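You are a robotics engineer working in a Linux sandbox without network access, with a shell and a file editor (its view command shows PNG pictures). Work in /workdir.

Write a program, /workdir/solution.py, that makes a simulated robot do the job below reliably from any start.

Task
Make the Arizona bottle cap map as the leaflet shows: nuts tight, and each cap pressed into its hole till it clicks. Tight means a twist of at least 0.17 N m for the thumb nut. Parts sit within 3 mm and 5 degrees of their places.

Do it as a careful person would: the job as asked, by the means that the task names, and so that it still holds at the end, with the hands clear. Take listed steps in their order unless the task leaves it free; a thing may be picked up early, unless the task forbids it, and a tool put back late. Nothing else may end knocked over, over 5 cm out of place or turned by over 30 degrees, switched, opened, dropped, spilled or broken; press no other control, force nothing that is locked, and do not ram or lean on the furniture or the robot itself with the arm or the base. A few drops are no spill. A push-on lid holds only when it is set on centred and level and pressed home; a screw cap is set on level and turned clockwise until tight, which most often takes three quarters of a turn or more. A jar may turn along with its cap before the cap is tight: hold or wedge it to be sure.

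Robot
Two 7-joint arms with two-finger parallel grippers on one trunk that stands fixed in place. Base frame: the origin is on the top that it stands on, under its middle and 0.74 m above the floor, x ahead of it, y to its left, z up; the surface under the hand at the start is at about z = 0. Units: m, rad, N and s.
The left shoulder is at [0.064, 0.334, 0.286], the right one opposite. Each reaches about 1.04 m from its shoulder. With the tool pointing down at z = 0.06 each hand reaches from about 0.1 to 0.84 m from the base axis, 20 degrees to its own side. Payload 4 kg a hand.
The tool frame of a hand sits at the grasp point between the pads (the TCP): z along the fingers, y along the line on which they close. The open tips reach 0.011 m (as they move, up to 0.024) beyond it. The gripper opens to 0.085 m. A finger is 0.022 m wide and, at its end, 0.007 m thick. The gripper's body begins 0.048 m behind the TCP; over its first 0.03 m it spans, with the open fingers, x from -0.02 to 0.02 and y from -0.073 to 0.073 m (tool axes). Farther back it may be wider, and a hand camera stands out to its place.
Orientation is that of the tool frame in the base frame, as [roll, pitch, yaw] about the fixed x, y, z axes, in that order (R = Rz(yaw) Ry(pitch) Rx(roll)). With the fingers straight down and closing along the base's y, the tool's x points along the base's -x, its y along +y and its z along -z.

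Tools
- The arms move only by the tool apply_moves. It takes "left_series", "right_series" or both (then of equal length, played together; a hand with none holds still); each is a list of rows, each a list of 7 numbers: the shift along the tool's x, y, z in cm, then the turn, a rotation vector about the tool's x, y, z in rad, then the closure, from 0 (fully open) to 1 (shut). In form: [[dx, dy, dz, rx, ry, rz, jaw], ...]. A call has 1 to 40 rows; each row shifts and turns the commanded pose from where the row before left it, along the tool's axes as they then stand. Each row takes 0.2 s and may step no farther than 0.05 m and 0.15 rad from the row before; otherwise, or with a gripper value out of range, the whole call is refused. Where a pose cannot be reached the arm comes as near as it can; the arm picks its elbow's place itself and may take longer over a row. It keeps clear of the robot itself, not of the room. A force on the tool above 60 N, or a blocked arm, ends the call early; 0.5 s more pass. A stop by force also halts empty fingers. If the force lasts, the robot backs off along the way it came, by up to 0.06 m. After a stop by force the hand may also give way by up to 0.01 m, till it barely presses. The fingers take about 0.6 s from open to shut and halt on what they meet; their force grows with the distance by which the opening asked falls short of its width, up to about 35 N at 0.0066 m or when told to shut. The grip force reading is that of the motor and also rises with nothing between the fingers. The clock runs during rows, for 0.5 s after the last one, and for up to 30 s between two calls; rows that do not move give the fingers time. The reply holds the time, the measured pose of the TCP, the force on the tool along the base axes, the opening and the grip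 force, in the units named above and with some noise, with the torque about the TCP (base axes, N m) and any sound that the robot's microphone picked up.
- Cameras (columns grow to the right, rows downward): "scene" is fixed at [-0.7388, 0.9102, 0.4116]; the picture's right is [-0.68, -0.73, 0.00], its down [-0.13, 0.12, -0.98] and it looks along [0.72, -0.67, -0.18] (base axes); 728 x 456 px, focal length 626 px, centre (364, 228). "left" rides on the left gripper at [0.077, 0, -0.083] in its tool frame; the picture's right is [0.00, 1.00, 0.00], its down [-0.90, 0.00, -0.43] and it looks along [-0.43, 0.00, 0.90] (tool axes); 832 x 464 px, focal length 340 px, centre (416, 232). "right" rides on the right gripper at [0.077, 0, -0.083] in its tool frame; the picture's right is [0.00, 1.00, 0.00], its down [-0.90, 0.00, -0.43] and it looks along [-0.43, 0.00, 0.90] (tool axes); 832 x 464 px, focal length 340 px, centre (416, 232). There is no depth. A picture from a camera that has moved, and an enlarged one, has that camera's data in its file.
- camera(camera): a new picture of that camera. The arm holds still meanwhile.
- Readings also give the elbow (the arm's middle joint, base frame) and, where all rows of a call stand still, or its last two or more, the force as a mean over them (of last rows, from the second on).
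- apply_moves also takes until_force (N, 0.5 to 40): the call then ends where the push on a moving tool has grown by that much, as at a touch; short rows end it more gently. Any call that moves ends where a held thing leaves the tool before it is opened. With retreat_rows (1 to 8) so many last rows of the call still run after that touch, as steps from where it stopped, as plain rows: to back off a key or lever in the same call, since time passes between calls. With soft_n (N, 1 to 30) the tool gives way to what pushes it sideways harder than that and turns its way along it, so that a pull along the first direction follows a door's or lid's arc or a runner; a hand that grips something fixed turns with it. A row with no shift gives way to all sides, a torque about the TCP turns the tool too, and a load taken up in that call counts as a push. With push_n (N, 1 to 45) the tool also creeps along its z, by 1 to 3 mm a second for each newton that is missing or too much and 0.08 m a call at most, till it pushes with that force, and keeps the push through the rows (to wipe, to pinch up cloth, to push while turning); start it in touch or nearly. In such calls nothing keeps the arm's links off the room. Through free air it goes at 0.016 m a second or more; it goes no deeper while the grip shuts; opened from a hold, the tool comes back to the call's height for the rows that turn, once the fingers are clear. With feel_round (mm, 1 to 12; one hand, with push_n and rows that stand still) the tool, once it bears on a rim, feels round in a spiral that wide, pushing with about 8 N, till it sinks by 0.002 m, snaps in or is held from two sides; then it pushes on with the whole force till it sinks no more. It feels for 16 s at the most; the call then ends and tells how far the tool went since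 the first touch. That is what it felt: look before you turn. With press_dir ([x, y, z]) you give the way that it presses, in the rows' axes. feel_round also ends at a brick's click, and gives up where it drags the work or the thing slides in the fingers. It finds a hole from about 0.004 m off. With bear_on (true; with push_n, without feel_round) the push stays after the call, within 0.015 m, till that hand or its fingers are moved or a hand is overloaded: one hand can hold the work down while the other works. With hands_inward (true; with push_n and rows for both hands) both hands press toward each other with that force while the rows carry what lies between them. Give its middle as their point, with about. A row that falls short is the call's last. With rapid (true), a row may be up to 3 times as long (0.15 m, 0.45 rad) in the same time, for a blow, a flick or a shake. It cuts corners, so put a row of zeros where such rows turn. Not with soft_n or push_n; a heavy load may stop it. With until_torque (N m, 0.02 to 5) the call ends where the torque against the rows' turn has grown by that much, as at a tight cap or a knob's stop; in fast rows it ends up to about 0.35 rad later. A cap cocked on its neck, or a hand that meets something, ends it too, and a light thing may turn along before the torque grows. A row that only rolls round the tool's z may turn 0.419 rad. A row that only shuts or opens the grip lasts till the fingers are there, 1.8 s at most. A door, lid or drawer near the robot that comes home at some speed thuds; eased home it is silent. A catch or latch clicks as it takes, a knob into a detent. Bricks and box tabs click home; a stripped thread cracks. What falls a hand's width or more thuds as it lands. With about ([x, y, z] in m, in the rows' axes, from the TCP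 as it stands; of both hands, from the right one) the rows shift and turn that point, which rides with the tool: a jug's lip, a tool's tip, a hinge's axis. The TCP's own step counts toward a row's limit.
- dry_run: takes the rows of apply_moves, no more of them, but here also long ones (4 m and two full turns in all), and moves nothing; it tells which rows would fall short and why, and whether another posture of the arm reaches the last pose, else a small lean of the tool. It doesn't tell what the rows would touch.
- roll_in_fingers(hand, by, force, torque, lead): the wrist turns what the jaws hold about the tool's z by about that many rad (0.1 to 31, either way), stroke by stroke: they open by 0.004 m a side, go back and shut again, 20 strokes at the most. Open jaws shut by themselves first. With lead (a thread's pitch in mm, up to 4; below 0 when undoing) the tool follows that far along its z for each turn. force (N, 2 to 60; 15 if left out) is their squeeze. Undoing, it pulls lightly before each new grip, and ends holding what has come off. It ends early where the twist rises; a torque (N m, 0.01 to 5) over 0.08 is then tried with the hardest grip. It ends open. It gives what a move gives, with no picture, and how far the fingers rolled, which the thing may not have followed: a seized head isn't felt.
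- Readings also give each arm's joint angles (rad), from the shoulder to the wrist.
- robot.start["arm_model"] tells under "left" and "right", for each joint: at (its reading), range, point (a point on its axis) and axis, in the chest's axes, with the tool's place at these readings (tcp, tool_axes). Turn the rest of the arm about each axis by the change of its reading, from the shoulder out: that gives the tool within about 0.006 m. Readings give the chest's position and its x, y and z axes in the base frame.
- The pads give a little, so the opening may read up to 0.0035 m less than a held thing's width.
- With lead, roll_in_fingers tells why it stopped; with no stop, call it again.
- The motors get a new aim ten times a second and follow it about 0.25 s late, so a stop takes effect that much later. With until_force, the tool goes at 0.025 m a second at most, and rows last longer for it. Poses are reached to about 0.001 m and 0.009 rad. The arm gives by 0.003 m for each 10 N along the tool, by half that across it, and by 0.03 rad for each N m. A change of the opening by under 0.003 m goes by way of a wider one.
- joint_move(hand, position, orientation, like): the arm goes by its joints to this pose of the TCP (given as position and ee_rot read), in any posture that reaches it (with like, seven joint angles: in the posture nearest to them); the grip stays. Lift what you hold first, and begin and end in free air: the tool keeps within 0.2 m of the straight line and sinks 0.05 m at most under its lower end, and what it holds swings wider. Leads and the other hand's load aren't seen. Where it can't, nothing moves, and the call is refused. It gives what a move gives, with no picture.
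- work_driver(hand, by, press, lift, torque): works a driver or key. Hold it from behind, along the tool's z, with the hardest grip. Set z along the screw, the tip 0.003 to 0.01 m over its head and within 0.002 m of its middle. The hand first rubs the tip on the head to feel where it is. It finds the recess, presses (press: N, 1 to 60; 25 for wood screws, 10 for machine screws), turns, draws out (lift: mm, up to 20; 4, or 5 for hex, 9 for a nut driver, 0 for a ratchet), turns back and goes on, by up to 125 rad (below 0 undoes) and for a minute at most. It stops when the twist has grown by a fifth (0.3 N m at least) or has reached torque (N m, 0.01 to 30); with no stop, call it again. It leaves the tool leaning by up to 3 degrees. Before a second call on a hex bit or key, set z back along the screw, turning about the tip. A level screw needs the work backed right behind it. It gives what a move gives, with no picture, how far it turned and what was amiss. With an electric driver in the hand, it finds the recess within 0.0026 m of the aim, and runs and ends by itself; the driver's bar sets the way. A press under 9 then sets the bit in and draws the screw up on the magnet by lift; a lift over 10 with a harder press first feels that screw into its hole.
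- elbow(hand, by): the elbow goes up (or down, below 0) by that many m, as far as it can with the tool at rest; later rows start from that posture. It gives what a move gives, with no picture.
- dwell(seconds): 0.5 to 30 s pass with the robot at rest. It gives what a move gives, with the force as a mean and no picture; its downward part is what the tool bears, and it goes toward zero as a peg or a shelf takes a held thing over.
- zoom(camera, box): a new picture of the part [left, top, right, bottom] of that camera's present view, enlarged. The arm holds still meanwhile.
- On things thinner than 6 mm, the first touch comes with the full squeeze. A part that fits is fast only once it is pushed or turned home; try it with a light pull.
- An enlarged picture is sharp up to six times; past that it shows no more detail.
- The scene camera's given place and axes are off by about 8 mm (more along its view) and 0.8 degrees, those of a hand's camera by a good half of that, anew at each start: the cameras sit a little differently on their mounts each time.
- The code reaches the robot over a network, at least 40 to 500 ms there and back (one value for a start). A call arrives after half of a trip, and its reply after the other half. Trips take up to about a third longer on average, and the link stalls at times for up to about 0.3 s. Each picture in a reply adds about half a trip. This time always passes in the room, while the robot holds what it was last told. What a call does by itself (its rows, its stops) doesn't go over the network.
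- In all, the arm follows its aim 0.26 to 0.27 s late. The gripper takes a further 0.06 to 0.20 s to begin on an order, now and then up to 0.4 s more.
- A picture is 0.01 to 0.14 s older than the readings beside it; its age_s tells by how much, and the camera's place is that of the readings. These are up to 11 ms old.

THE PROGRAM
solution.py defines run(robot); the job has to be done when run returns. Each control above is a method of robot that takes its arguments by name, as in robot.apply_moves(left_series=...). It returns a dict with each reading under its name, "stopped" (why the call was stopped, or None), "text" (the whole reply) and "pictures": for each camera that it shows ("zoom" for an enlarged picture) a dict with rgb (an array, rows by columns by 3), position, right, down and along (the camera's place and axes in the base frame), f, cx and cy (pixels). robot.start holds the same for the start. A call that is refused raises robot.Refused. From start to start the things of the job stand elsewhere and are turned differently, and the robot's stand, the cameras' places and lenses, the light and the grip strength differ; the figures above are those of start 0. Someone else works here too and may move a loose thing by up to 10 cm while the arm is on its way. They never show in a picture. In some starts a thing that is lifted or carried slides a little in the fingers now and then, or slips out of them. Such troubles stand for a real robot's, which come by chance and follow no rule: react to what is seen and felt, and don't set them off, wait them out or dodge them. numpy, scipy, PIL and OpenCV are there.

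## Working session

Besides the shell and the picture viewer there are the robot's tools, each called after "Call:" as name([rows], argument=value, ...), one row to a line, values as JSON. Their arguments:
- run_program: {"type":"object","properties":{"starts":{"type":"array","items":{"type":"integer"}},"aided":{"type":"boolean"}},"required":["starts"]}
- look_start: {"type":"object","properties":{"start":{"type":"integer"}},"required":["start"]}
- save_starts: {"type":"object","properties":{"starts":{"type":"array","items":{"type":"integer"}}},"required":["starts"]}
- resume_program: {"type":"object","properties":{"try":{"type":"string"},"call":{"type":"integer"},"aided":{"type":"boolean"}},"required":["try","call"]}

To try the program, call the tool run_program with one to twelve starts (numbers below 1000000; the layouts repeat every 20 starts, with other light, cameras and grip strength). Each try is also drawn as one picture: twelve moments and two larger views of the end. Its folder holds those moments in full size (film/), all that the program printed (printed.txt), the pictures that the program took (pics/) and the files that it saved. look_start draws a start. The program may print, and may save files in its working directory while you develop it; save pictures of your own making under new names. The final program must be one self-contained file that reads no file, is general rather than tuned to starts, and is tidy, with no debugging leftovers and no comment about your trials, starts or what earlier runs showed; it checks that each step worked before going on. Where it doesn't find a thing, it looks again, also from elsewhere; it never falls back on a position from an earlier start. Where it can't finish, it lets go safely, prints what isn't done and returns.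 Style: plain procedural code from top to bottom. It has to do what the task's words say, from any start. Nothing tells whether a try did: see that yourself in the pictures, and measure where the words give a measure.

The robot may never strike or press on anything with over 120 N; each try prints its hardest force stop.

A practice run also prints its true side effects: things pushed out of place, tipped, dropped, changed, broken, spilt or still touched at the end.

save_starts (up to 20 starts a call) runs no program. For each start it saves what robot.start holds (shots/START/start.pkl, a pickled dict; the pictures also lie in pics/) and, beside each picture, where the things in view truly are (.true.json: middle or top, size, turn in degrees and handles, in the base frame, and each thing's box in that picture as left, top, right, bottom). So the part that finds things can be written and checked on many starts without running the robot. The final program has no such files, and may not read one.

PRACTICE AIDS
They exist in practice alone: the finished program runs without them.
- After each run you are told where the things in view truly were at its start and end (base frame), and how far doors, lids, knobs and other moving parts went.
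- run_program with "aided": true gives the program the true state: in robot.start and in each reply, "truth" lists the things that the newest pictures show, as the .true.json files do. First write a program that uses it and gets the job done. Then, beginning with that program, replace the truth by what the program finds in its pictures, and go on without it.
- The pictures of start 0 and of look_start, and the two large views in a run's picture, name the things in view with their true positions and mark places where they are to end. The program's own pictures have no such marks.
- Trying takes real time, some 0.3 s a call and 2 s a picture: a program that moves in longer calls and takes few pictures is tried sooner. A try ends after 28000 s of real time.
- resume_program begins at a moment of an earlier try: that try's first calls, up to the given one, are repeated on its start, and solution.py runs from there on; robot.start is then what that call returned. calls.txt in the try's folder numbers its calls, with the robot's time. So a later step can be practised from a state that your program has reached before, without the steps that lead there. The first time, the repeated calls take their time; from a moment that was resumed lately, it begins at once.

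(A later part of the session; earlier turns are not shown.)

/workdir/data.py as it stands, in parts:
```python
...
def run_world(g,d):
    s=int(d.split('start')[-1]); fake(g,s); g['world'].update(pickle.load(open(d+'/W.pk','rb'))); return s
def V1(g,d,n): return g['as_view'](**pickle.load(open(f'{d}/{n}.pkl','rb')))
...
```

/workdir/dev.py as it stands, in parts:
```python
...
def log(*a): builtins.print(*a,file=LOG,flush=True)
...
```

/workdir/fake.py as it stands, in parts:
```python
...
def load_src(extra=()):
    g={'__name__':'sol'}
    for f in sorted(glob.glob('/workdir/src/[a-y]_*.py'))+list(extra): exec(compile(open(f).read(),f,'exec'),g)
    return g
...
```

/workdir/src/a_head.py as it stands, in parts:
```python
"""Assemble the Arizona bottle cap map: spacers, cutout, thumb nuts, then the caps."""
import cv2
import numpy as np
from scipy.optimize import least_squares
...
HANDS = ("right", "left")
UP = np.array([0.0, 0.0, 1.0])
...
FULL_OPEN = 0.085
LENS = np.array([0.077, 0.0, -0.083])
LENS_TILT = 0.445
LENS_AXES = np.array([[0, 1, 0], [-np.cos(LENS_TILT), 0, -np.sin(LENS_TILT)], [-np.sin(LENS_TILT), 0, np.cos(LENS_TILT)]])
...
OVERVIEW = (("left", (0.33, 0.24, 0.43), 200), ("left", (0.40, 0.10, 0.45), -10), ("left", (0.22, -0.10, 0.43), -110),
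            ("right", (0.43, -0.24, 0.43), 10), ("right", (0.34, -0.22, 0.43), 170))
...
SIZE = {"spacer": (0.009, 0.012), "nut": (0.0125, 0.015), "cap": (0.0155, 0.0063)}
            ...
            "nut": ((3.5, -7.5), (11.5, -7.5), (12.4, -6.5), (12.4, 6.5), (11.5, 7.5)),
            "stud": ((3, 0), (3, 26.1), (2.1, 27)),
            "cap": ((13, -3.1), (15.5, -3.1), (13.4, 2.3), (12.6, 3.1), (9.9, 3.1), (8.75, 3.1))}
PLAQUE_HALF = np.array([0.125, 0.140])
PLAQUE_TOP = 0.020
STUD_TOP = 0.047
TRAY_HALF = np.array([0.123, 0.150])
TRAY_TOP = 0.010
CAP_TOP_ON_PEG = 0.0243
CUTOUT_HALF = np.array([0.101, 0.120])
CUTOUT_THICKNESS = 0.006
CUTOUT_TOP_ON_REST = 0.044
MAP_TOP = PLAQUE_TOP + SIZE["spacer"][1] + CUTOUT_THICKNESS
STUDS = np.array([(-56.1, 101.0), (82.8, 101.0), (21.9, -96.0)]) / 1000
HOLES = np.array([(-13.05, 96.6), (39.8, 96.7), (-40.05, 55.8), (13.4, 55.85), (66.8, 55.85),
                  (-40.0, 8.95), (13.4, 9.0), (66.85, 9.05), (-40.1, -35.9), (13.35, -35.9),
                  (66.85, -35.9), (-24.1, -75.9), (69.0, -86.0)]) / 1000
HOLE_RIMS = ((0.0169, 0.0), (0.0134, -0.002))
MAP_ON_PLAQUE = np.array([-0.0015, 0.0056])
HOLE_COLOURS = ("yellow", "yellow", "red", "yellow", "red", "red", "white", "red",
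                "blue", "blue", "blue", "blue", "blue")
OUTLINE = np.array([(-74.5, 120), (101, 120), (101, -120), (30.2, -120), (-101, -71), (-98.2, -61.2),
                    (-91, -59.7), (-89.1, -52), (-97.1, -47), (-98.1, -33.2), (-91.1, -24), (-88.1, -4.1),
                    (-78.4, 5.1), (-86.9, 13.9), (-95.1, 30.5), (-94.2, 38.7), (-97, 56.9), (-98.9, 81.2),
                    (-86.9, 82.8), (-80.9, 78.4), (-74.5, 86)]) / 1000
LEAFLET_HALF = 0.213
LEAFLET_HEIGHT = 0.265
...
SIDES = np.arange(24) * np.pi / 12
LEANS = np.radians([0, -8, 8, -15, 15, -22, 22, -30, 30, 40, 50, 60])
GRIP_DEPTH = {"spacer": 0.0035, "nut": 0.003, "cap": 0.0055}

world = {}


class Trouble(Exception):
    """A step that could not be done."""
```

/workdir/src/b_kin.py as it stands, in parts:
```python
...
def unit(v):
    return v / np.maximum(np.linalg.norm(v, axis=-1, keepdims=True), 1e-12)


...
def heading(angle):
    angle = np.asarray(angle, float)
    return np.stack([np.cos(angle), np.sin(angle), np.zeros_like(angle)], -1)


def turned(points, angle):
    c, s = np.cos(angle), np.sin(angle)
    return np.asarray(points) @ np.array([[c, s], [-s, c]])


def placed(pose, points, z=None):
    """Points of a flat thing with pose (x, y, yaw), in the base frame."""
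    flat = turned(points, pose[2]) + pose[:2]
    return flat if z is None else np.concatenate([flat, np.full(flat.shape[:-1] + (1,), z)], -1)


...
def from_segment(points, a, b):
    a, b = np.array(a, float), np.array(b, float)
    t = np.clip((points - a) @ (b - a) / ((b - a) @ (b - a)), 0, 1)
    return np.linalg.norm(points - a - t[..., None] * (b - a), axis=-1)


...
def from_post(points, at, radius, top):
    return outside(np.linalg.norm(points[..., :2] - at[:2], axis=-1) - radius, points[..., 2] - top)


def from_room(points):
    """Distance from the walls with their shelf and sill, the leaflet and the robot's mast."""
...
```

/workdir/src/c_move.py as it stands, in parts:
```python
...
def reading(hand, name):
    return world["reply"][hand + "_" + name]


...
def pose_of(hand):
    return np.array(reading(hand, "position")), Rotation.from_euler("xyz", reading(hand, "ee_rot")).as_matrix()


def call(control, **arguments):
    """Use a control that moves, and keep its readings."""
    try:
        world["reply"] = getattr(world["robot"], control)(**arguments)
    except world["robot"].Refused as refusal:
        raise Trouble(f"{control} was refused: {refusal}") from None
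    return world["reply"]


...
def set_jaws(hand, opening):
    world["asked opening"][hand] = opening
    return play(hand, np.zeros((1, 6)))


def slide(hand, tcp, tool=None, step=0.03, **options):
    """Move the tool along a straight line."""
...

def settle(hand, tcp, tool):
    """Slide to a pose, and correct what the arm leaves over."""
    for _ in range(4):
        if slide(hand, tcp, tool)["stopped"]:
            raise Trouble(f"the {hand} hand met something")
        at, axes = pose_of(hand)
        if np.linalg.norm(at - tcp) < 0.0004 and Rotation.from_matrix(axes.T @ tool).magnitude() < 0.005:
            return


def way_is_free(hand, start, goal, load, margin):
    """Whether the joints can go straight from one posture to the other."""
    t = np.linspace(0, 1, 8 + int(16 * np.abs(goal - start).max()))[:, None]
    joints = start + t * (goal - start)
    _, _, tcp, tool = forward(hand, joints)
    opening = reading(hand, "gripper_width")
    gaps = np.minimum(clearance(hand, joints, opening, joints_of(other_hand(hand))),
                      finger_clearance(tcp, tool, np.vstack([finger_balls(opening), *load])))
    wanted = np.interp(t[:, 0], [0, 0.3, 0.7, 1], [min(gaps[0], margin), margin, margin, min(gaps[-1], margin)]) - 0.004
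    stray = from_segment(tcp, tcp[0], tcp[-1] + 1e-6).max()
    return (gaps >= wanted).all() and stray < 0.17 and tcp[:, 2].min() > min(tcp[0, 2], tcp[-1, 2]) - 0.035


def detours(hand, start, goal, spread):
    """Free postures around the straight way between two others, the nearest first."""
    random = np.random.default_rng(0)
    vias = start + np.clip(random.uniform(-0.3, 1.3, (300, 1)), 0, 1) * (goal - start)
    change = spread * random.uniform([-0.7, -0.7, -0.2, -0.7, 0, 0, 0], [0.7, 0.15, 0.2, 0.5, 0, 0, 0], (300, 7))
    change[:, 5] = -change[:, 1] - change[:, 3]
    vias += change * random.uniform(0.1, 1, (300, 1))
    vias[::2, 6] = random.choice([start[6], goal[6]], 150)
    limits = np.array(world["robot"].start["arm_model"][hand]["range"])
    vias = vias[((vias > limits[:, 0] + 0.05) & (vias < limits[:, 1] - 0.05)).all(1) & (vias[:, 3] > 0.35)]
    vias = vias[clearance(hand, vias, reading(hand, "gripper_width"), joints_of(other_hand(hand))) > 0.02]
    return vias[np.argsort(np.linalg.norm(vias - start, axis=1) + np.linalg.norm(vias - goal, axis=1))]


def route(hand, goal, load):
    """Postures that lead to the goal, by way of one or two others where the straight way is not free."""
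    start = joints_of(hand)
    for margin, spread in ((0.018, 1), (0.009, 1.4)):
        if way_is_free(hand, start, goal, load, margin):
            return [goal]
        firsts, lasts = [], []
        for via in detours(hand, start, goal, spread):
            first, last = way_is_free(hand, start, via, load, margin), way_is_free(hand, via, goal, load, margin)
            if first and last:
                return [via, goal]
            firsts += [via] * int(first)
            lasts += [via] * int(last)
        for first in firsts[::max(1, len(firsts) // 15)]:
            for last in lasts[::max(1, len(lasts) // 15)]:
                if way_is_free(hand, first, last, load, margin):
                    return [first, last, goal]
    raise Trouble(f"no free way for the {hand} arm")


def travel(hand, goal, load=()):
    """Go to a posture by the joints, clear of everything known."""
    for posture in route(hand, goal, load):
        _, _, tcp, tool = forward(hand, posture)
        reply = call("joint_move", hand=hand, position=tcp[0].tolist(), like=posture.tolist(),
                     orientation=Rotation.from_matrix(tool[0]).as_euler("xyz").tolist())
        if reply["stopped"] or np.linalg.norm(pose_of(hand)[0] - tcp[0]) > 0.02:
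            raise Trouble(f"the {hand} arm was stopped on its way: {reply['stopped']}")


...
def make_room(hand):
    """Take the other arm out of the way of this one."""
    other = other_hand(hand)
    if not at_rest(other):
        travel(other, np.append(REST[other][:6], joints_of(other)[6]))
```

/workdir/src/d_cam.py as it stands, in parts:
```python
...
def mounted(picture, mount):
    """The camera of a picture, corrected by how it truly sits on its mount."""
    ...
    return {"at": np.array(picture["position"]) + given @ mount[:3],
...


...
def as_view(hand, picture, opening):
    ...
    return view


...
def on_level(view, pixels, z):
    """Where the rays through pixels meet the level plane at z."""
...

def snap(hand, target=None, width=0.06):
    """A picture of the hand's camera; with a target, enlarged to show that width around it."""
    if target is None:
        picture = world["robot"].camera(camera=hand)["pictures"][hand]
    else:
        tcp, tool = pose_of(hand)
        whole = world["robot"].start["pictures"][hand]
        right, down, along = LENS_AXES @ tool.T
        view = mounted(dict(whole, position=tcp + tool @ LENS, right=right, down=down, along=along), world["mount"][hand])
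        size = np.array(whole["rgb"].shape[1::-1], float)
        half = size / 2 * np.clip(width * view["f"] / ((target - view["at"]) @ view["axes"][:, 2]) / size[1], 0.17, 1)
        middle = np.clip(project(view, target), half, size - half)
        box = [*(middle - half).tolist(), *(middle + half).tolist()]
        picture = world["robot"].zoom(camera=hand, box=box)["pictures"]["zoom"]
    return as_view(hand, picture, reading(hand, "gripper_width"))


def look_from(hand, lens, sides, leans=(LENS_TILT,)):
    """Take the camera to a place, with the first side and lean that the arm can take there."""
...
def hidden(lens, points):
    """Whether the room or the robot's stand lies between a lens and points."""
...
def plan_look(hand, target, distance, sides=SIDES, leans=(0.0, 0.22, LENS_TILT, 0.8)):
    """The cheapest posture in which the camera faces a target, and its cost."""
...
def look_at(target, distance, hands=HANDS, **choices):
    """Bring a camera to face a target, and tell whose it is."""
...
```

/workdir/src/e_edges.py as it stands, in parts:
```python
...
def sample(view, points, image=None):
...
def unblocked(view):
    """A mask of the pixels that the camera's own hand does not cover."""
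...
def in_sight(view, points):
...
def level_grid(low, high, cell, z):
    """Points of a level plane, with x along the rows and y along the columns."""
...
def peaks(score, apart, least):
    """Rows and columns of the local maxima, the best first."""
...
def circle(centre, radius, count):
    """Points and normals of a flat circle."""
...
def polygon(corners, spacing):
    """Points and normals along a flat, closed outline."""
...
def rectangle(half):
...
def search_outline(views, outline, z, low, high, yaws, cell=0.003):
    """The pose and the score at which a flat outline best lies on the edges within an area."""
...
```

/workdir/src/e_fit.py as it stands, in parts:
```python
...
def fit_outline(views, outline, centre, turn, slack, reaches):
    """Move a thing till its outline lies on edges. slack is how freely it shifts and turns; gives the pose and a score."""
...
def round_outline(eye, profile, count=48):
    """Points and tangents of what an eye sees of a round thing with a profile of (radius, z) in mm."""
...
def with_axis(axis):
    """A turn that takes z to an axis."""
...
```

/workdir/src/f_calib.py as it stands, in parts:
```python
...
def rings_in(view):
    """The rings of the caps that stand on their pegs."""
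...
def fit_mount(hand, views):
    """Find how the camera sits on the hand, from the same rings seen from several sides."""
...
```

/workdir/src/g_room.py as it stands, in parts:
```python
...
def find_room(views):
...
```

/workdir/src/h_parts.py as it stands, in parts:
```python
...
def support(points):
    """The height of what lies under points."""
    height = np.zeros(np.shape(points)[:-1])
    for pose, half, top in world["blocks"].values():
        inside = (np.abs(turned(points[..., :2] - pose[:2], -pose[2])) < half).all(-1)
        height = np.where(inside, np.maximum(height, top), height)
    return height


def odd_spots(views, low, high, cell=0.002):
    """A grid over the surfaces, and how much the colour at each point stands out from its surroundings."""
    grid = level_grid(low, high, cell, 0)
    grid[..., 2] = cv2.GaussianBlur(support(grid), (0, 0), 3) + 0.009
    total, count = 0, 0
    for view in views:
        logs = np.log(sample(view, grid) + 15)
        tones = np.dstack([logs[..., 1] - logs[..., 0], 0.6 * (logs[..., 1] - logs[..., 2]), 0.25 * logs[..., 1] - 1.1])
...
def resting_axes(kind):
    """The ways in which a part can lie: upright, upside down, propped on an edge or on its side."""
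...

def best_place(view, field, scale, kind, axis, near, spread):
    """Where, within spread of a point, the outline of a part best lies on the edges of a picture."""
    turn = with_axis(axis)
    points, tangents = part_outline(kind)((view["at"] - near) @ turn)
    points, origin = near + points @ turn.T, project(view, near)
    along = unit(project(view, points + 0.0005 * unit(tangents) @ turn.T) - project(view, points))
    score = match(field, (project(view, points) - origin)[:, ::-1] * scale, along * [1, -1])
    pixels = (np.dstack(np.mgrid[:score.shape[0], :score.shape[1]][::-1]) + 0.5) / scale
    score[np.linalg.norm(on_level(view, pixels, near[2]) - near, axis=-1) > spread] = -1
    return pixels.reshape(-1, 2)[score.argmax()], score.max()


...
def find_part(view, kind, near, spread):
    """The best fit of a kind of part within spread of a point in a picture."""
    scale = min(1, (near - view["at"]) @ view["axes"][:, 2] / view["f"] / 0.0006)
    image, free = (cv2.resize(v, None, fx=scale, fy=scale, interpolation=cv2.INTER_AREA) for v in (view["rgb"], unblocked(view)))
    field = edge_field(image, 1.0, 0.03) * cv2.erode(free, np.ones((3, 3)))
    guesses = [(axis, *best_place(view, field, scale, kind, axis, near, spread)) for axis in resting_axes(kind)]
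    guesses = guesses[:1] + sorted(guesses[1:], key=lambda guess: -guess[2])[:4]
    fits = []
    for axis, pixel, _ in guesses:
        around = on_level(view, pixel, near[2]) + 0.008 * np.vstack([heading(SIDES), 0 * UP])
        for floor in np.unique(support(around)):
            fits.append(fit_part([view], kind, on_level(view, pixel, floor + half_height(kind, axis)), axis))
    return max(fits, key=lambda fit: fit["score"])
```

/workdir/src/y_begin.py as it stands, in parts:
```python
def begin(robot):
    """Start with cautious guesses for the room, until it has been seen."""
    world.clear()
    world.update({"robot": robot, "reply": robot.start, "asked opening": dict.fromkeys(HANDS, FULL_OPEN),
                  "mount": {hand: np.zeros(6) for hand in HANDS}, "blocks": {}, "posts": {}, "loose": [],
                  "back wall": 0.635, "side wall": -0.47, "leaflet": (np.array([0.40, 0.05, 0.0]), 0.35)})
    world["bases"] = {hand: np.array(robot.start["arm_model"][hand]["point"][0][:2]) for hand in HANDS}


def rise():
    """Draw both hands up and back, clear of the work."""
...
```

View /workdir/v/a.png

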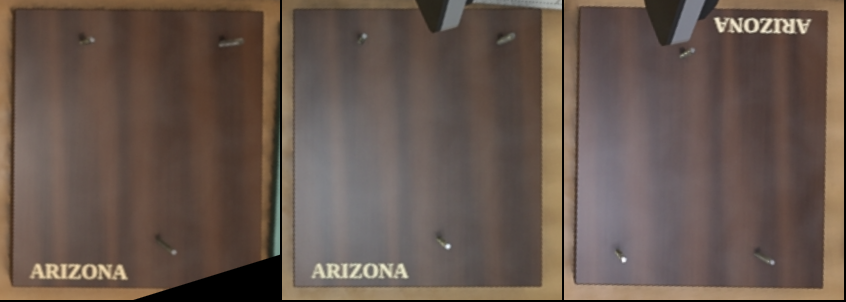

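```bash
cd /workdir && mkdir -p old && cp -r src old/src1 && python3 - <<'E'
import re
def sub(f,a,b,n=1):
    s=open('src/'+f).read(); assert s.count(a)>=1,(f,a); open('src/'+f,'w').write(s.replace(a,b) if n==0 else s.replace(a,b,n))
# head
sub('a_head.py','import cv2\n','from collections import Counter\n\nimport cv2\n')
sub('a_head.py','CAP_TOP_ON_PEG = 0.0243\n','PEG_TOP = 0.0181\nPEG_RADIUS = 0.012\nCAP_TOP_ON_PEG = 0.0243\n')
sub('a_head.py','HOLE_RIMS = ((0.0169, 0.0), (0.0134, -0.002))','HOLE_RIMS = ((0.0165, 0.0), (0.0134, -0.0019))')
sub('a_head.py','LEAFLET_HALF = 0.213','''LETTERING = ((-0.11, -0.13), (-0.012, -0.114))
SEAT_HEIGHT = {"spacer": 0.026, "nut": 0.0455, "cap": 0.039}
THREAD_PITCH = 0.001
TONES = {"spacer": (0.2, 0.08), "nut": (0.85, 0.2), "white": (0.03, 0.02), "red": (0.2, 1.25),
         "yellow": (1.9, 0.18), "blue": (-0.6, -0.42)}
AREA = ((0.0, -0.6), (0.7, 0.7))
LEAFLET_HALF = 0.213''')
sub('a_head.py','GRIP_DEPTH = {"spacer": 0.0035, "nut": 0.003, "cap": 0.0055}','''TIPS_ABOVE_FOOT = {"spacer": 0.0025, "nut": 0.0045, "cap": 0.0029}
LEAN_RANGE = np.radians([-40, 62])
HOLE_PAIRS = ((5, 6), (6, 9))
TIGHT = 0.27''')
sub('a_head.py','''    """A step that could not be done."""
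''','''    """A step went wrong, and may be tried again."""


class Missing(Trouble):
    """A part is nowhere to be found."""
''')
# moving
sub('c_move.py','''    """Use a control that moves, and keep its readings."""
    try:
        world["reply"] = getattr(world["robot"], control)(**arguments)
    except world["robot"].Refused as refusal:
        raise Trouble(f"{control} was refused: {refusal}") from None
    return world["reply"]
''','''    """Use a control that moves, keep its readings, and notice a click or a part that slips out."""
    try:
        reply = world["reply"] = getattr(world["robot"], control)(**arguments)
    except world["robot"].Refused as refusal:
        raise Trouble(f"{control} was refused: {refusal}") from None
    world["clicked"] |= "snap" in reply["text"]
    held = world["held"]
    if held and (is_empty(held["hand"]) or "left the tool" in (reply["stopped"] or "")):
        world["held"] = None
        world["lost at"].append(pose_of(held["hand"])[0])
        raise Trouble(f"the {held['name']} slipped out of the {held['hand']} hand")
    return reply
''')
sub('c_move.py','''def call(control''','''def is_empty(hand):
    return reading(hand, "gripper_width") < world["asked opening"][hand] + 0.0012


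def call(control''')
sub('c_move.py','''def settle(hand''','''def lift(hand, height, step=0.02):
    return slide(hand, pose_of(hand)[0] + height * UP, step=step)


def settle(hand''')
sub('c_move.py','def way_is_free(hand, start, goal, load, margin):','def way_is_free(hand, start, goal, margin):')
sub('c_move.py','''    opening = reading(hand, "gripper_width")
    gaps = np.minimum(''','''    opening = reading(hand, "gripper_width")
    load = world["held"]["balls"] if world["held"] and world["held"]["hand"] == hand else []
    gaps = np.minimum(''')
sub('c_move.py',', load, margin)',', margin)',0)
sub('c_move.py','route(hand, goal, load)','route(hand, goal)',0)
sub('c_move.py','travel(hand, goal, load=())','travel(hand, goal)')
sub('c_move.py','random = np.random.default_rng(0)','random = world["random"]')
# cameras
sub('d_cam.py','''def snap(hand, target=None''','''def present_view(hand):
    """The hand's camera as it stands now, without taking a picture."""
    tcp, tool = pose_of(hand)
    right, down, along = LENS_AXES @ tool.T
    picture = dict(world["robot"].start["pictures"][hand], position=tcp + tool @ LENS, right=right, down=down, along=along)
    return as_view(hand, picture, reading(hand, "gripper_width"))


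def in_tool_frame(view):
    tcp, tool = pose_of(view["hand"])
    return dict(view, at=(view["at"] - tcp) @ tool, axes=tool.T @ view["axes"], free=unblocked(view))


def snap(hand, target=None''')
sub('d_cam.py','''        tcp, tool = pose_of(hand)
        whole = world["robot"].start["pictures"][hand]
        right, down, along = LENS_AXES @ tool.T
        view = mounted(dict(whole, position=tcp + tool @ LENS, right=right, down=down, along=along), world["mount"][hand])
        size = np.array(whole["rgb"].shape[1::-1], float)
''','''        view = present_view(hand)
        size = np.array(view["rgb"].shape[1::-1], float)
''')
open('src/d_cam.py','a').write('''
def watcher(target):
    """The hand whose camera already has a good sight of a place, if any."""
    for hand in HANDS:
        view = present_view(hand)
        way = view["at"] - target
        if (np.linalg.norm(way) < 0.36 and unit(way)[2] > 0.8 and not hidden(view["at"], target + 0.01 * UP)
                and in_sight(view, target + 0.025 * heading(SIDES)).all()):
            return hand
    return None


def close_up(target, width=0.08):
    return snap(watcher(target) or look_at(target, 0.26), target, width)


def overview():
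    """Pictures of the whole work area."""
    views = []
    for hand, lens, side in OVERVIEW:
        make_room(hand)
        look_from(hand, lens, np.radians(side + np.array([0, 20, -20, 45, -45])))
        if world["asked opening"][hand] < FULL_OPEN:
            set_jaws(hand, FULL_OPEN)
        views.append(snap(hand))
    return views

''')
# parts
sub('h_parts.py','''        height = np.where(inside, np.maximum(height, top), height)
    return height
''','''        height = np.where(inside, np.maximum(height, top), height)
    for at, radius, top in world["posts"]["pegs"]:
        height = np.where(np.linalg.norm(points[..., :2] - at[:2], axis=-1) < radius, top, height)
    return height


def is_taken(points, margin):
    """Whether points lie at a part that is already known."""
    known = [part["centre"] for part in world["loose"]] + [at for at, _, _ in world["posts"]["map"]]
    return np.any([np.linalg.norm(points[..., :2] - at[:2], axis=-1) < margin for at in known], axis=0)
''')
sub('h_parts.py','''def best_place(view, field, scale, kind, axis, near, spread):
    """Where, within spread of a point, the outline of a part best lies on the edges of a picture."""''','''def best_place(view, field, pixels, allowed, kind, axis, near):
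    """The allowed pixel at which the outline of a part best lies on the edges of a shrunken picture."""
    scale = field.shape[1] / view["rgb"].shape[1]''')
sub('h_parts.py','''    pixels = (np.dstack(np.mgrid[:score.shape[0], :score.shape[1]][::-1]) + 0.5) / scale
    score[np.linalg.norm(on_level(view, pixels, near[2]) - near, axis=-1) > spread] = -1
''','''    score[~allowed] = -1
''')
sub('h_parts.py','''    guesses = [(axis, *best_place(view, field, scale, kind, axis, near, spread)) for axis in resting_axes(kind)]
''','''    pixels = (np.dstack(np.mgrid[:field.shape[0], :field.shape[1]][::-1]) + 0.5) / scale
    places = on_level(view, pixels, near[2])
    allowed = (np.linalg.norm(places - near, axis=-1) < spread) & ~is_taken(places, 0.01)
    guesses = [(axis, *best_place(view, field, pixels, allowed, kind, axis, near)) for axis in resting_axes(kind)]
''')
open('src/h_parts.py','a').write('''
def kind_of(name):
    return name if name in SIZE else "cap"


def tone_of(view, part):
    """How yellow and how red a part looks, going by its more colourful half, since glare washes colours out."""
    radii = np.sqrt(np.linspace(0.05, 0.65, 8)) * SIZE[part["kind"]][0]
    logs = np.log(sample(view, part["centre"] + radii[:, None, None] * (heading(SIDES) @ view["axes"].T)) + 15).reshape(-1, 3)
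    tones = np.column_stack([logs[:, 1] - logs[:, 2], logs[:, 0] - logs[:, 1]])
    return np.median(tones[np.argsort(np.linalg.norm(tones, axis=1))[len(tones) // 2:]], axis=0)


def name_by_tone(kind, tone):
    """The part of a kind that has such a tone, or None."""
    misses = {name: from_segment(tone, 0.35 * np.array(usual), 2 * np.array(usual)) / (1 + np.linalg.norm(usual) / 2)
              for name, usual in TONES.items() if kind_of(name) == kind}
    name = min(misses, key=misses.get)
    return name if misses[name] < 0.25 else None


def thread_down(view, nut, former):
    """The axis of a nut, pointing away from its threaded end. Where no end shows, as it was thought to be before."""
    toward = unit(view["at"] - nut["centre"])
    shown = nut["axis"] * np.sign(nut["axis"] @ toward)
    if shown @ toward < 0.3:
        return shown if shown @ former > 0 else -shown
    _, _, score = fit_outline([view], lambda _: raised(circle(0, 0.0032, 32), 0), nut["centre"] + SIZE["nut"][1] / 2 * shown,
                              with_axis(shown), np.array([5e-4, 5e-4, 5e-4, 1e-4, 1e-4, 1e-4]), (0.0012,))
    return -shown if score > 0.35 else shown


def identify(view, near, spread, names, former=UP):
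    """The part, of those named, that a picture shows within spread of a point, or None."""
    found = []
    for kind in sorted({kind_of(name) for name in names}):
        part = find_part(view, kind, near, spread)
        part["name"] = name_by_tone(kind, tone_of(view, part))
        if part["name"] in names and part["score"] > 0.3 and not is_taken(part["centre"], 0.008):
            found.append(dict(part, axis=thread_down(view, part, former)) if kind == "nut" else part)
    return max(found, key=lambda part: part["score"], default=None)

''')
E
cat > src/i_boards.py <<'E'
# ---------------------------------------------------------------- the tray, the plaque and the cutout

def joined(outlines):
    return tuple(np.vstack(pieces) for pieces in zip(*outlines))


def raised(outline, z):
    """Points and tangents in space of a flat outline."""
    points, normals = outline
    return np.column_stack([points, np.full(len(points), z)]), np.column_stack([turned(normals, np.pi / 2), np.zeros(len(points))])


def about_z(yaw):
    return Rotation.from_rotvec(yaw * UP).as_matrix()


def flat_pose(centre, turn):
    return np.array([*centre[:2], np.arctan2(turn[1, 0], turn[0, 0])])


def bare_stud(eye, place):
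    """The outline of what shows of a stud, with its top as the origin."""
    covered = MAP_TOP if CUTOUT in world["fitted"] else PLAQUE_TOP + SIZE["spacer"][1] * (("spacer", place) in world["fitted"])
    return round_outline(eye, ((3, 1000 * (covered - STUD_TOP)), (3, -0.9), (2.1, 0)), 32)


def studs_outline(eye):
    tops = np.column_stack([STUDS, np.zeros(3)])
    outlines = [bare_stud(eye - top, place) for place, top in enumerate(tops)]
    return joined([(points + top, tangents) for (points, tangents), top in zip(outlines, tops)])


def plaque_outline(_):
    return raised(polygon(rectangle(PLAQUE_HALF) - MAP_ON_PLAQUE, 0.005), 0)


def cutout_outline(_):
    rims = [raised(circle(hole, radius, 24), z) for place, hole in enumerate(HOLES)
            for radius, z in HOLE_RIMS if (HOLE_COLOURS[place], place) not in world["fitted"] or z == 0]
    return joined([raised(polygon(OUTLINE, 0.005), 0), *rims])


def fit_board(views, outline, pose, z, reaches=(0.006, 0.003, 0.0015, 0.0008)):
    """The pose (x, y, yaw) of a level board whose top is at z, and the score of the fit."""
    centre, turn, score = fit_outline(views, outline, np.append(pose[:2], z), about_z(pose[2]),
                                      np.array([0.01, 0.01, 1e-6, 1e-6, 1e-6, 0.1]), reaches)
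    return flat_pose(centre, turn), score


def seat_of(name, place):
    """Where the centre of a fitted part belongs."""
    kind = kind_of(name)
    return placed(world["map"], (HOLES if kind == "cap" else STUDS)[place], SEAT_HEIGHT[kind])


def set_map(pose):
    """Put the plaque, with all that is fitted to it, at a pose."""
    world["map"] = pose
    world["blocks"]["plaque"] = (np.append(placed(pose, -MAP_ON_PLAQUE), pose[2]), PLAQUE_HALF, PLAQUE_TOP)
    world["posts"]["map"] = [(stud, 0.003, STUD_TOP) for stud in placed(pose, STUDS)]
    for name, place in world["fitted"]:
        if name == "cutout":
            world["blocks"]["cutout"] = (pose, CUTOUT_HALF, MAP_TOP)
        else:
            seat, (radius, height) = seat_of(name, place), SIZE[kind_of(name)]
            world["posts"]["map"].append((seat, radius, seat[2] + height / 2))


def set_cutout(centre, turn):
    """Put the loose cutout, which may lie aslant, at a pose."""
    world["cutout"] = (centre, turn)
    world["blocks"]["cutout"] = (flat_pose(centre, turn), CUTOUT_HALF, centre[2] + np.abs(turn[2, :2]) @ CUTOUT_HALF)


def search_cutout(views, z):
    outline = joined([polygon(OUTLINE, 0.003), *(circle(hole, HOLE_RIMS[1][0], 16) for hole in HOLES)])
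    return search_outline(views, outline, z - 0.002, *AREA, np.radians(np.arange(-180, 180, 2)))


def search_map(views):
    """The rough pose of the map: by the cutout once that is on, else by the plaque and its lettering."""
    if CUTOUT in world["fitted"]:
        return search_cutout(views, MAP_TOP)[0]
    pose, _ = search_outline(views, polygon(rectangle(PLAQUE_HALF), 0.003), PLAQUE_TOP, *AREA, np.radians(np.arange(-180, 0, 1.5)))
    letters = level_grid(*LETTERING, 0.002, 0)[..., :2]
    contrasts = []
    for sign in (1, -1):
        points = placed(pose, sign * letters, PLAQUE_TOP)
        seen = [np.log(sample(view, points) + 15)[..., 1].std() for view in views if in_sight(view, points).all()]
        contrasts.append(np.median(seen) if seen else 0.15)
    pose[2] += np.pi * np.argmax(contrasts)
    return np.append(placed(pose, MAP_ON_PLAQUE), pose[2])


def measure_map():
    """Fit the map's pose from close by, and tell whether the fit is sound."""
    pose = world["map"]
    view = snap(look_at(np.append(pose[:2], PLAQUE_TOP), 0.27))
    if CUTOUT in world["fitted"]:
        pose, score = fit_board([view], cutout_outline, pose, MAP_TOP)
    else:
        pose, _ = fit_board([view], plaque_outline, pose, PLAQUE_TOP)
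        views = [close_up(stud, 0.05) for stud in placed(pose, STUDS, STUD_TOP - 0.01)]
        pose, score = fit_board(views, studs_outline, pose, STUD_TOP, (0.003, 0.0015, 0.0008, 0.0005))
    if score > 0.25:
        set_map(pose)
    return score > 0.25


def locate_map():
    if not measure_map():
        set_map(search_map(overview()))
        if not measure_map():
            raise Trouble("the plaque cannot be made out")


def fit_cutout(view, centre, turn, reaches=(0.008, 0.004, 0.002, 0.001)):
    return fit_outline([view], cutout_outline, centre, turn, np.array([0.01, 0.01, 0.01, 0.1, 0.1, 0.1]), reaches)


def locate_cutout():
    """Find the loose cutout where it was last seen, or else anywhere."""
    for _ in range(3):
        centre, turn = world["cutout"]
        view = snap(look_at(centre, 0.3))
        fits = [fit_cutout(view, centre, turn)]
        if fits[0][2] < 0.35:
            for z in (0.008, 0.025, 0.04, 0.055):
                pose, _ = search_cutout([view], z)
                fits.append(fit_cutout(view, np.append(pose[:2], z), about_z(pose[2]), (0.012, 0.008, 0.004, 0.002, 0.001)))
        centre, turn, score = max(fits, key=lambda fit: fit[2])
        if score > 0.35:
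            return set_cutout(centre, turn)
        views = overview()
        pose, _, z = max(((*search_cutout(views, z), z) for z in (0.008, 0.025, 0.044)), key=lambda found: found[1])
        set_cutout(np.append(pose[:2], z), about_z(pose[2]))
    raise Missing("the cutout is nowhere to be seen")


E
cat > src/j_stock.py <<'E'
# ---------------------------------------------------------------- taking stock

def missing():
    """The names of the parts that are neither fitted nor known to lie somewhere."""
    wanted = Counter(name for name, place in STEPS if (name, place) not in world["fitted"] and name != "cutout")
    return list(wanted - Counter(part["name"] for part in world["loose"]))


def calibrate(hand, views):
    """Add close views of the caps from four sides to those of a hand, and fit its camera's mount to them."""
    pose, _, _ = world["blocks"]["tray"]
    target = np.array([pose[0] + 0.03, pose[1] + 0.04 * (hand == "left"), CAP_TOP_ON_PEG])
    for side, lean in ((0, 0), (90, LENS_TILT), (180, 0), (-90, 0)):
        sides = np.radians(side + np.arange(-30, 31, 15))
        if np.isfinite(plan_look(hand, target, 0.2, sides, [lean])[1]):
            views.append(snap(look_at(target, 0.2, [hand], sides=sides, leans=[lean])))
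    if not fit_mount(hand, [view for view in views if view["hand"] == hand]):
        raise Trouble(f"the {hand} camera could not be calibrated")


def list_caps(views):
    """Note the caps that stand on the tray's pegs, with the pegs and pins."""
    rings = np.vstack([rings_in(view) for view in views])
    pose, _, _ = world["blocks"]["tray"]
    world["loose"], world["posts"]["pegs"], world["posts"]["pins"] = [], [], []
    for at in placed(pose, level_grid((-0.096, -0.124), (0.1, 0.13), (0.064, 0.062), 0)[..., :2].reshape(-1, 2), CAP_TOP_ON_PEG):
        near = rings[np.linalg.norm(rings - at, axis=1) < 0.012]
        if len(near) < 2:
            world["posts"]["pins"].append((at, 0.003, PEG_TOP))
            continue
        cap = {"kind": "cap", "centre": np.median(near, axis=0) - SIZE["cap"][1] / 2 * UP, "axis": UP}
        tones = [tone_of(view, cap) for view in views if in_sight(view, cap["centre"] + 0.016 * heading(SIDES)).all()]
        names = Counter(name_by_tone("cap", tone) for tone in sorted(tones, key=np.linalg.norm)[len(tones) // 2:])
        world["posts"]["pegs"].append((cap["centre"], PEG_RADIUS, PEG_TOP))
        world["loose"] += [dict(cap, name=name) for name, _ in names.most_common(1) if name]


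def is_open(points):
    """Whether a part could lie at points and be seen there."""
    gaps = [from_room(points)] + [from_post(points, base, 0.045, 0.3) for base in world["bases"].values()]
    return np.minimum.reduce(gaps) > 0


def standing_out(views, count):
    """Places that stand out from their surroundings and that nothing known explains, the plainest first."""
    grid, odd = odd_spots(views, *AREA)
    spots = grid[tuple(peaks(odd, 6, 0.06).T)]
    pose, half, _ = world["blocks"]["cutout"]
    holes = np.linalg.norm(spots[:, None, :2] - placed(pose, HOLES), axis=-1).min(1) < 0.018
    clutter = spots[:, 1] > max(pose[1], world["map"][1]) + 0.18
    return spots[is_open(spots) & ~is_taken(spots, 0.018) & ~holes & ~clutter][:count]


def inspect(spots, spread):
    """Look closely at places for the missing parts, taking first those that are in sight."""
    spots = list(spots)
    while spots and missing():
        spot = spots.pop(next((i for i, spot in enumerate(spots[:10]) if watcher(spot)), 0))
        if spread < 0.02 and is_taken(spot, 0.014):
            continue
        if watcher(spot) or any(np.isfinite(plan_look(hand, spot, 0.26)[1]) for hand in HANDS):
            part = identify(close_up(spot, 2 * spread + 0.045), spot, spread, missing())
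            world["loose"] += [part] if part else []


def sweep(middle, reach):
    """Places that cover the surfaces within reach of a point, the nearest first."""
    spots = level_grid(middle[:2] - 0.72, middle[:2] + 0.72, 0.06, 0).reshape(-1, 3)
    spots[:, 2] = support(spots) + 0.006
    away = np.linalg.norm(spots[:, :2] - middle[:2], axis=1)
    inside = (spots[:, :2] > AREA[0]).all(1) & (spots[:, :2] < AREA[1]).all(1) & is_open(spots) & (away < reach)
    return spots[inside][np.argsort(away[inside])]


def find_missing(name):
    """Look for parts that have gone astray: close to where they went, then all over."""
    while world["lost at"]:
        spots = sweep(world["lost at"].pop(), 0.125)
        if missing() and len(spots):
            inspect(spots[:1], 0.045)
        if missing() and len(spots):
            inspect(standing_out([snap(look_at(spots[0], 0.3))], 8), 0.015)
            inspect(spots[1:], 0.045)
        if missing():
            inspect(standing_out(overview(), 25), 0.015)
    if not any(part["name"] == name for part in world["loose"]):
        inspect(standing_out(overview(), 25), 0.015)
        inspect(sweep(world["blocks"]["tray"][0], 0.65), 0.045)
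    if not any(part["name"] == name for part in world["loose"]):
        raise Missing(f"no {name} part is to be seen")


def survey():
    """Find the room, the boards and the parts, and calibrate both cameras."""
    rise()
    views = overview()
    for hand in HANDS:
        fit_mount(hand, [view for view in views if view["hand"] == hand])
    find_room(views)
    tray, _ = search_outline(views, polygon(rectangle(TRAY_HALF), 0.003), TRAY_TOP, *AREA, np.radians(np.arange(-45, 45, 1.5)))
    cutout, _ = search_cutout(views, CUTOUT_TOP_ON_REST)
    world["blocks"].update(tray=(tray, TRAY_HALF, TRAY_TOP), rest=(cutout, CUTOUT_HALF, CUTOUT_TOP_ON_REST - CUTOUT_THICKNESS))
    set_cutout(np.append(cutout[:2], CUTOUT_TOP_ON_REST), about_z(cutout[2]))
    set_map(search_map(views))
    for hand in HANDS:
        calibrate(hand, views)
    list_caps(views)
    inspect(standing_out(views[:len(OVERVIEW)], 25), 0.015)
    locate_map()


E
python3 - <<'E'
def sub(f,a,b,n=1):
    s=open('/workdir/src/'+f).read(); assert s.count(a)>=1,(f,a); open('/workdir/src/'+f,'w').write(s.replace(a,b) if n==0 else s.replace(a,b,n))
sub('a_head.py','''
world = {}''','''CUTOUT = ("cutout", 0)
STEPS = ([("spacer", place) for place in range(3)] + [CUTOUT] + [("nut", place) for place in range(3)]
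         + [(name, place) for place, name in enumerate(HOLE_COLOURS)])

world = {}''')
sub('a_head.py','''            "stud": ((3, 0), (3, 26.1), (2.1, 27)),\n''','')
sub('y_begin.py','''"blocks": {}, "posts": {}, "loose": [],''','''"blocks": {}, "posts": {"pegs": [], "map": []},
                  "loose": [], "held": None, "fitted": [], "lost at": [], "clicked": False, "random": np.random.default_rng(0),''')
E
cat > t18.py <<'E'
from data import *
g=load_src();globals().update(g)
R={}
for d in sorted(glob.glob('runs/024*')):
  if not glob.glob(d+'/W.pk'): continue
  s=run_world(g,d);T=pickle.load(open(d+'/T.pk','rb'))
  V=views(g,s,d)+views(g,s,d,'cal*.pkl')
  world['blocks']['cutout']=world['blocks']['cutout'];set_map(search_map(V[:5]));list_caps(V)
  err=[min(np.linalg.norm(np.array(t['centre'])-p['centre']) for t in T if p['name'] in t['name'])*1000 for p in world['loose']]
  print(d,world['map'],Counter(p['name'] for p in world['loose']),np.round(err,1))
  S=standing_out(V[:5],25);print([ (i,t['name'][0]) for i,sp in enumerate(S) for t in T if np.linalg.norm(sp[:2]-t['centre'][:2])<0.012],len(S))
  for i,t in enumerate(T):
    for f in sorted(glob.glob(f'{d}/part{i}_*.pkl')):
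        v=V1(g,d,f.split('/')[-1][:-4]);c=np.array(t['centre']);p=identify(v,c+[.005,.005,0],0.015,['nut','spacer'])
        print('  ',t['name'],t['tilt'],p and (p['name'],p['axis'].round(2).tolist(),round(p['score'],2),tone_of(v,p).round(2).tolist()))
E
python3 t18.py
```

```text
runs/024_start0 [ 0.2785  0.0438 -1.5184] Counter({'blue': 5, 'red': 4, 'yellow': 3, 'white': 1}) [ 0.5 63.8  0.7  0.5  0.4  0.5  0.5 61.5  0.5  0.6  0.5  0.5  0.5]
[(0, 't'), (1, 't'), (2, 't'), (4, 's'), (6, 's'), (8, 's')] 25
   spacer 0 ('spacer', [0.0, 0.0, 1.0], np.float64(0.44), [0.30000001192092896, 0.15000000596046448])
   thumb nut 0 ('nut', [0.0, 0.0, 1.0], np.float64(0.5), [1.0099999904632568, 0.30000001192092896])
   thumb nut 0 ('nut', [0.0, 0.0, 1.0], np.float64(0.51), [0.9599999785423279, 0.28999999165534973])
   thumb nut 0 ('nut', [0.0, 0.0, 1.0], np.float64(0.75), [0.8100000023841858, 0.1899999976158142])
   thumb nut 0 ('nut', [0.0, 0.0, 1.0], np.float64(0.65), [0.949999988079071, 0.2199999988079071])
   thumb nut 0 ('nut', [0.0, 0.0, 1.0], np.float64(0.66), [0.8899999856948853, 0.2199999988079071])
   spacer 0 ('spacer', [0.0, 0.0, 1.0], np.float64(0.57), [0.15000000596046448, 0.12999999523162842])
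   spacer 0 ('spacer', [0.0, 0.0, 1.0], np.float64(0.48), [0.2800000011920929, 0.20000000298023224])
   spacer 0 ('spacer', [0.0, 0.0, 1.0], np.float64(0.53), [0.17000000178813934, 0.05999999865889549])
   spacer 0 ('spacer', [0.0, 0.0, 1.0], np.float64(0.57), [0.12999999523162842, 0.05999999865889549])Traceback (most recent call last):
  File "/workdir/t18.py", line 9, in <module>
    err=[min(np.linalg.norm(np.array(t['centre'])-p['centre']) for t in T if p['name'] in t['name'])*1000 for p in world['loose']]
         ~~~^^^^^^^^^^^^^^^^^^^^^^^^^^^^^^^^^^^^^^^^^^^^^^^^^^^^^^^^^^^^^^^^^^^^^^^^^^^^^^^^^^^^^^^^
ValueError: min() iterable argument is empty
```

```bash
cd /workdir && sed -i "s/T=pickle.load(open(d+'\/T.pk','rb'))/T=pickle.load(open(d+'\/T.pk','rb'));T2=truth(s);print(Counter(t['name'] for t in T))/; s/for t in T if p\['name'\] in/for t in T+T2 if p['name'] in/; s/(p\['name'\],p\['axis'\].round(2).tolist(),round(p\['score'\],2),tone_of(v,p).round(2).tolist())/'%s %s %.2f %s'%(p['name'],p['axis'].round(2),p['score'],tone_of(v,p).round(2))/" t18.py && python3 t18.py
```

```text
Counter({'red bottle cap': 4, 'spacer': 3, 'thumb nut': 3, 'yellow bottle cap': 3, 'blue bottle cap': 3, 'map plaque': 1, 'plywood state cutout': 1, 'white bottle cap': 1})
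runs/024_start0 [ 0.2785  0.0438 -1.5184] Counter({'blue': 5, 'red': 4, 'yellow': 3, 'white': 1}) [ 0.5 63.8  0.7  0.5  0.4  0.5  0.5 61.5  0.5  0.6  0.5  0.5  0.5]
[(0, 't'), (1, 't'), (2, 't'), (4, 's'), (6, 's'), (8, 's')] 25
   spacer 0 spacer [0. 0. 1.] 0.44 [0.3  0.15]
   thumb nut 0 nut [0. 0. 1.] 0.50 [1.01 0.3 ]
   thumb nut 0 nut [0. 0. 1.] 0.51 [0.96 0.29]
   thumb nut 0 nut [0. 0. 1.] 0.75 [0.81 0.19]
   thumb nut 0 nut [0. 0. 1.] 0.65 [0.95 0.22]
   thumb nut 0 nut [0. 0. 1.] 0.66 [0.89 0.22]
   spacer 0 spacer [0. 0. 1.] 0.57 [0.15 0.13]
   spacer 0 spacer [0. 0. 1.] 0.48 [0.28 0.2 ]
   spacer 0 spacer [0. 0. 1.] 0.53 [0.17 0.06]
   spacer 0 spacer [0. 0. 1.] 0.57 [0.13 0.06]
Counter({'red bottle cap': 4, 'spacer': 3, 'thumb nut': 3, 'yellow bottle cap': 3, 'map plaque': 1, 'plywood state cutout': 1, 'white bottle cap': 1})Traceback (most recent call last):
  File "/workdir/t18.py", line 9, in <module>
    err=[min(np.linalg.norm(np.array(t['centre'])-p['centre']) for t in T+T2 if p['name'] in t['name'])*1000 for p in world['loose']]
         ~~~^^^^^^^^^^^^^^^^^^^^^^^^^^^^^^^^^^^^^^^^^^^^^^^^^^^^^^^^^^^^^^^^^^^^^^^^^^^^^^^^^^^^^^^^^^^
ValueError: min() iterable argument is empty
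```

```bash
cd /workdir && sed -i "s/;print(Counter(t\['name'\] for t in T))//; s/err=\[min(np.linalg.norm(np.array(t\['centre'\])-p\['centre'\]) for t in T+T2 if p\['name'\] in t\['name'\])/err=[min([1]+[np.linalg.norm(np.array(t['centre'])-p['centre']) for t in T+T2 if p['name'] in t['name']])/" t18.py && python3 t18.py | tail -n +13
```

```text
runs/024_start10 [ 0.3295  0.1339 -1.4923] Counter({'blue': 5, 'red': 4, 'yellow': 3, 'white': 1}) [   0.5 1000.     0.2    0.3    0.3    0.3 1000.  1000.  1000.  1000.     0.3    0.3    0.2]
[(0, 't'), (1, 't'), (2, 't'), (4, 's'), (6, 's'), (7, 's')] 25
   spacer 0 spacer [0. 0. 1.] 0.54 [0.1  0.03]
   spacer 0 spacer [0. 0. 1.] 0.43 [0.16 0.03]
   spacer 0 spacer [0. 0. 1.] 0.47 [0.27 0.07]
   spacer 0 spacer [0. 0. 1.] 0.46 [0.29 0.09]
   spacer 0 spacer [0. 0. 1.] 0.57 [0.12 0.09]
   spacer 0 spacer [0. 0. 1.] 0.55 [0.13 0.03]
   thumb nut 0 nut [0. 0. 1.] 0.62 [0.85 0.18]
   thumb nut 0 nut [0. 0. 1.] 0.75 [0.8  0.17]
   thumb nut 0 nut [0. 0. 1.] 0.70 [0.8  0.17]
   thumb nut 0 nut [0. 0. 1.] 0.58 [0.89 0.21]
   thumb nut 0 nut [0. 0. 1.] 0.56 [0.97 0.22]
   thumb nut 0 nut [0. 0. 1.] 0.71 [1.03 0.27]
runs/024_start12 [ 0.3237  0.0009 -1.6755] Counter({'blue': 5, 'red': 4, 'yellow': 3, 'white': 1}) [   0.3 1000.     0.2    0.3    0.2    0.2 1000.  1000.  1000.  1000.     0.2    0.2    0.2]
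[(0, 't'), (1, 't'), (2, 't'), (4, 's'), (6, 's'), (8, 's')] 25
   spacer 0 spacer [0. 0. 1.] 0.53 [0.31 0.18]
   spacer 0 spacer [0. 0. 1.] 0.57 [0.36 0.14]
   spacer 0 spacer [0. 0. 1.] 0.47 [0.21 0.12]
   spacer 0 spacer [0. 0. 1.] 0.55 [0.2 0.1]
   spacer 0 spacer [0. 0. 1.] 0.52 [0.08 0.06]
   spacer 0 spacer [0. 0. 1.] 0.52 [0.21 0.17]
   thumb nut 0 nut [0. 0. 1.] 0.59 [1.01 0.32]
   thumb nut 0 nut [0. 0. 1.] 0.67 [1.04 0.3 ]
   thumb nut 0 nut [0. 0. 1.] 0.67 [0.26 0.  ]
   thumb nut 0 nut [0. 0. 1.] 0.78 [0.86 0.24]
   thumb nut 85 nut [-1.    0.01  0.08] 0.55 [0.98 0.29]
   thumb nut 85 nut [ 1.   -0.01  0.03] 0.39 [0.98 0.3 ]
runs/024_start17 [0.3427 0.0696 1.7279] Counter({'blue': 5, 'red': 4, 'yellow': 3, 'white': 1}) [   0.9 1000.     0.8    0.5    0.6    0.7 1000.  1000.  1000.  1000.     0.7    0.7    0.8]
[(0, 't'), (1, 't'), (2, 't'), (6, 's'), (10, 's'), (11, 's')] 21
   spacer 0 spacer [0. 0. 1.] 0.60 [-0.06 -0.02]
   spacer 0 spacer [0. 0. 1.] 0.54 [-0.02  0.  ]
   spacer 0 spacer [0. 0. 1.] 0.52 [0.22 0.09]
   spacer 0 spacer [0. 0. 1.] 0.50 [0.03 0.  ]
   spacer 90 spacer [ 1.    0.04 -0.01] 0.56 [0.28 0.11]
   spacer 90 spacer [-1.   -0.04  0.02] 0.67 [0.27 0.12]
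   thumb nut 0 nut [0. 0. 1.] 0.60 [0.83 0.23]
   thumb nut 0 nut [0. 0. 1.] 0.70 [0.71 0.17]
   thumb nut 0 nut [0. 0. 1.] 0.59 [0.88 0.24]
   thumb nut 0 nut [0. 0. 1.] 0.68 [0.86 0.22]
   thumb nut 0 nut [0. 0. 1.] 0.72 [0.74 0.2 ]
   thumb nut 0 nut [0. 0. 1.] 0.61 [0.85 0.22]
runs/024_start6 [ 0.3297  0.0159 -1.6755] Counter({'blue': 5, 'red': 4, 'yellow': 3, 'white': 1}) [   0.6 1000.     0.4    0.3    0.4    0.3 1000.  1000.  1000.  1000.     0.2    0.3    0.4]
[(0, 't'), (1, 't'), (2, 't'), (5, 's'), (8, 's'), (9, 's')] 23
   spacer 0 spacer [0. 0. 1.] 0.37 [0.21 0.1 ]
   spacer 0 spacer [0. 0. 1.] 0.55 [0.18 0.14]
   spacer 0 spacer [0. 0. 1.] 0.53 [0.03 0.06]
   spacer 0 spacer [0. 0. 1.] 0.60 [0.22 0.12]
   spacer 0 spacer [0. 0. 1.] 0.48 [0.1  0.07]
   spacer 0 spacer [0. 0. 1.] 0.63 [0.08 0.06]
   thumb nut 0 nut [0. 0. 1.] 0.71 [0.63 0.11]
   thumb nut 0 nut [0. 0. 1.] 0.76 [0.78 0.2 ]
   thumb nut 0 nut [0. 0. 1.] 0.75 [0.81 0.25]
   thumb nut 0 nut [0. 0. 1.] 0.69 [0.95 0.3 ]
   thumb nut 0 nut [0. 0. 1.] 0.64 [0.88 0.28]
   thumb nut 0 nut [0. 0. 1.] 0.73 [0.84 0.27]
```

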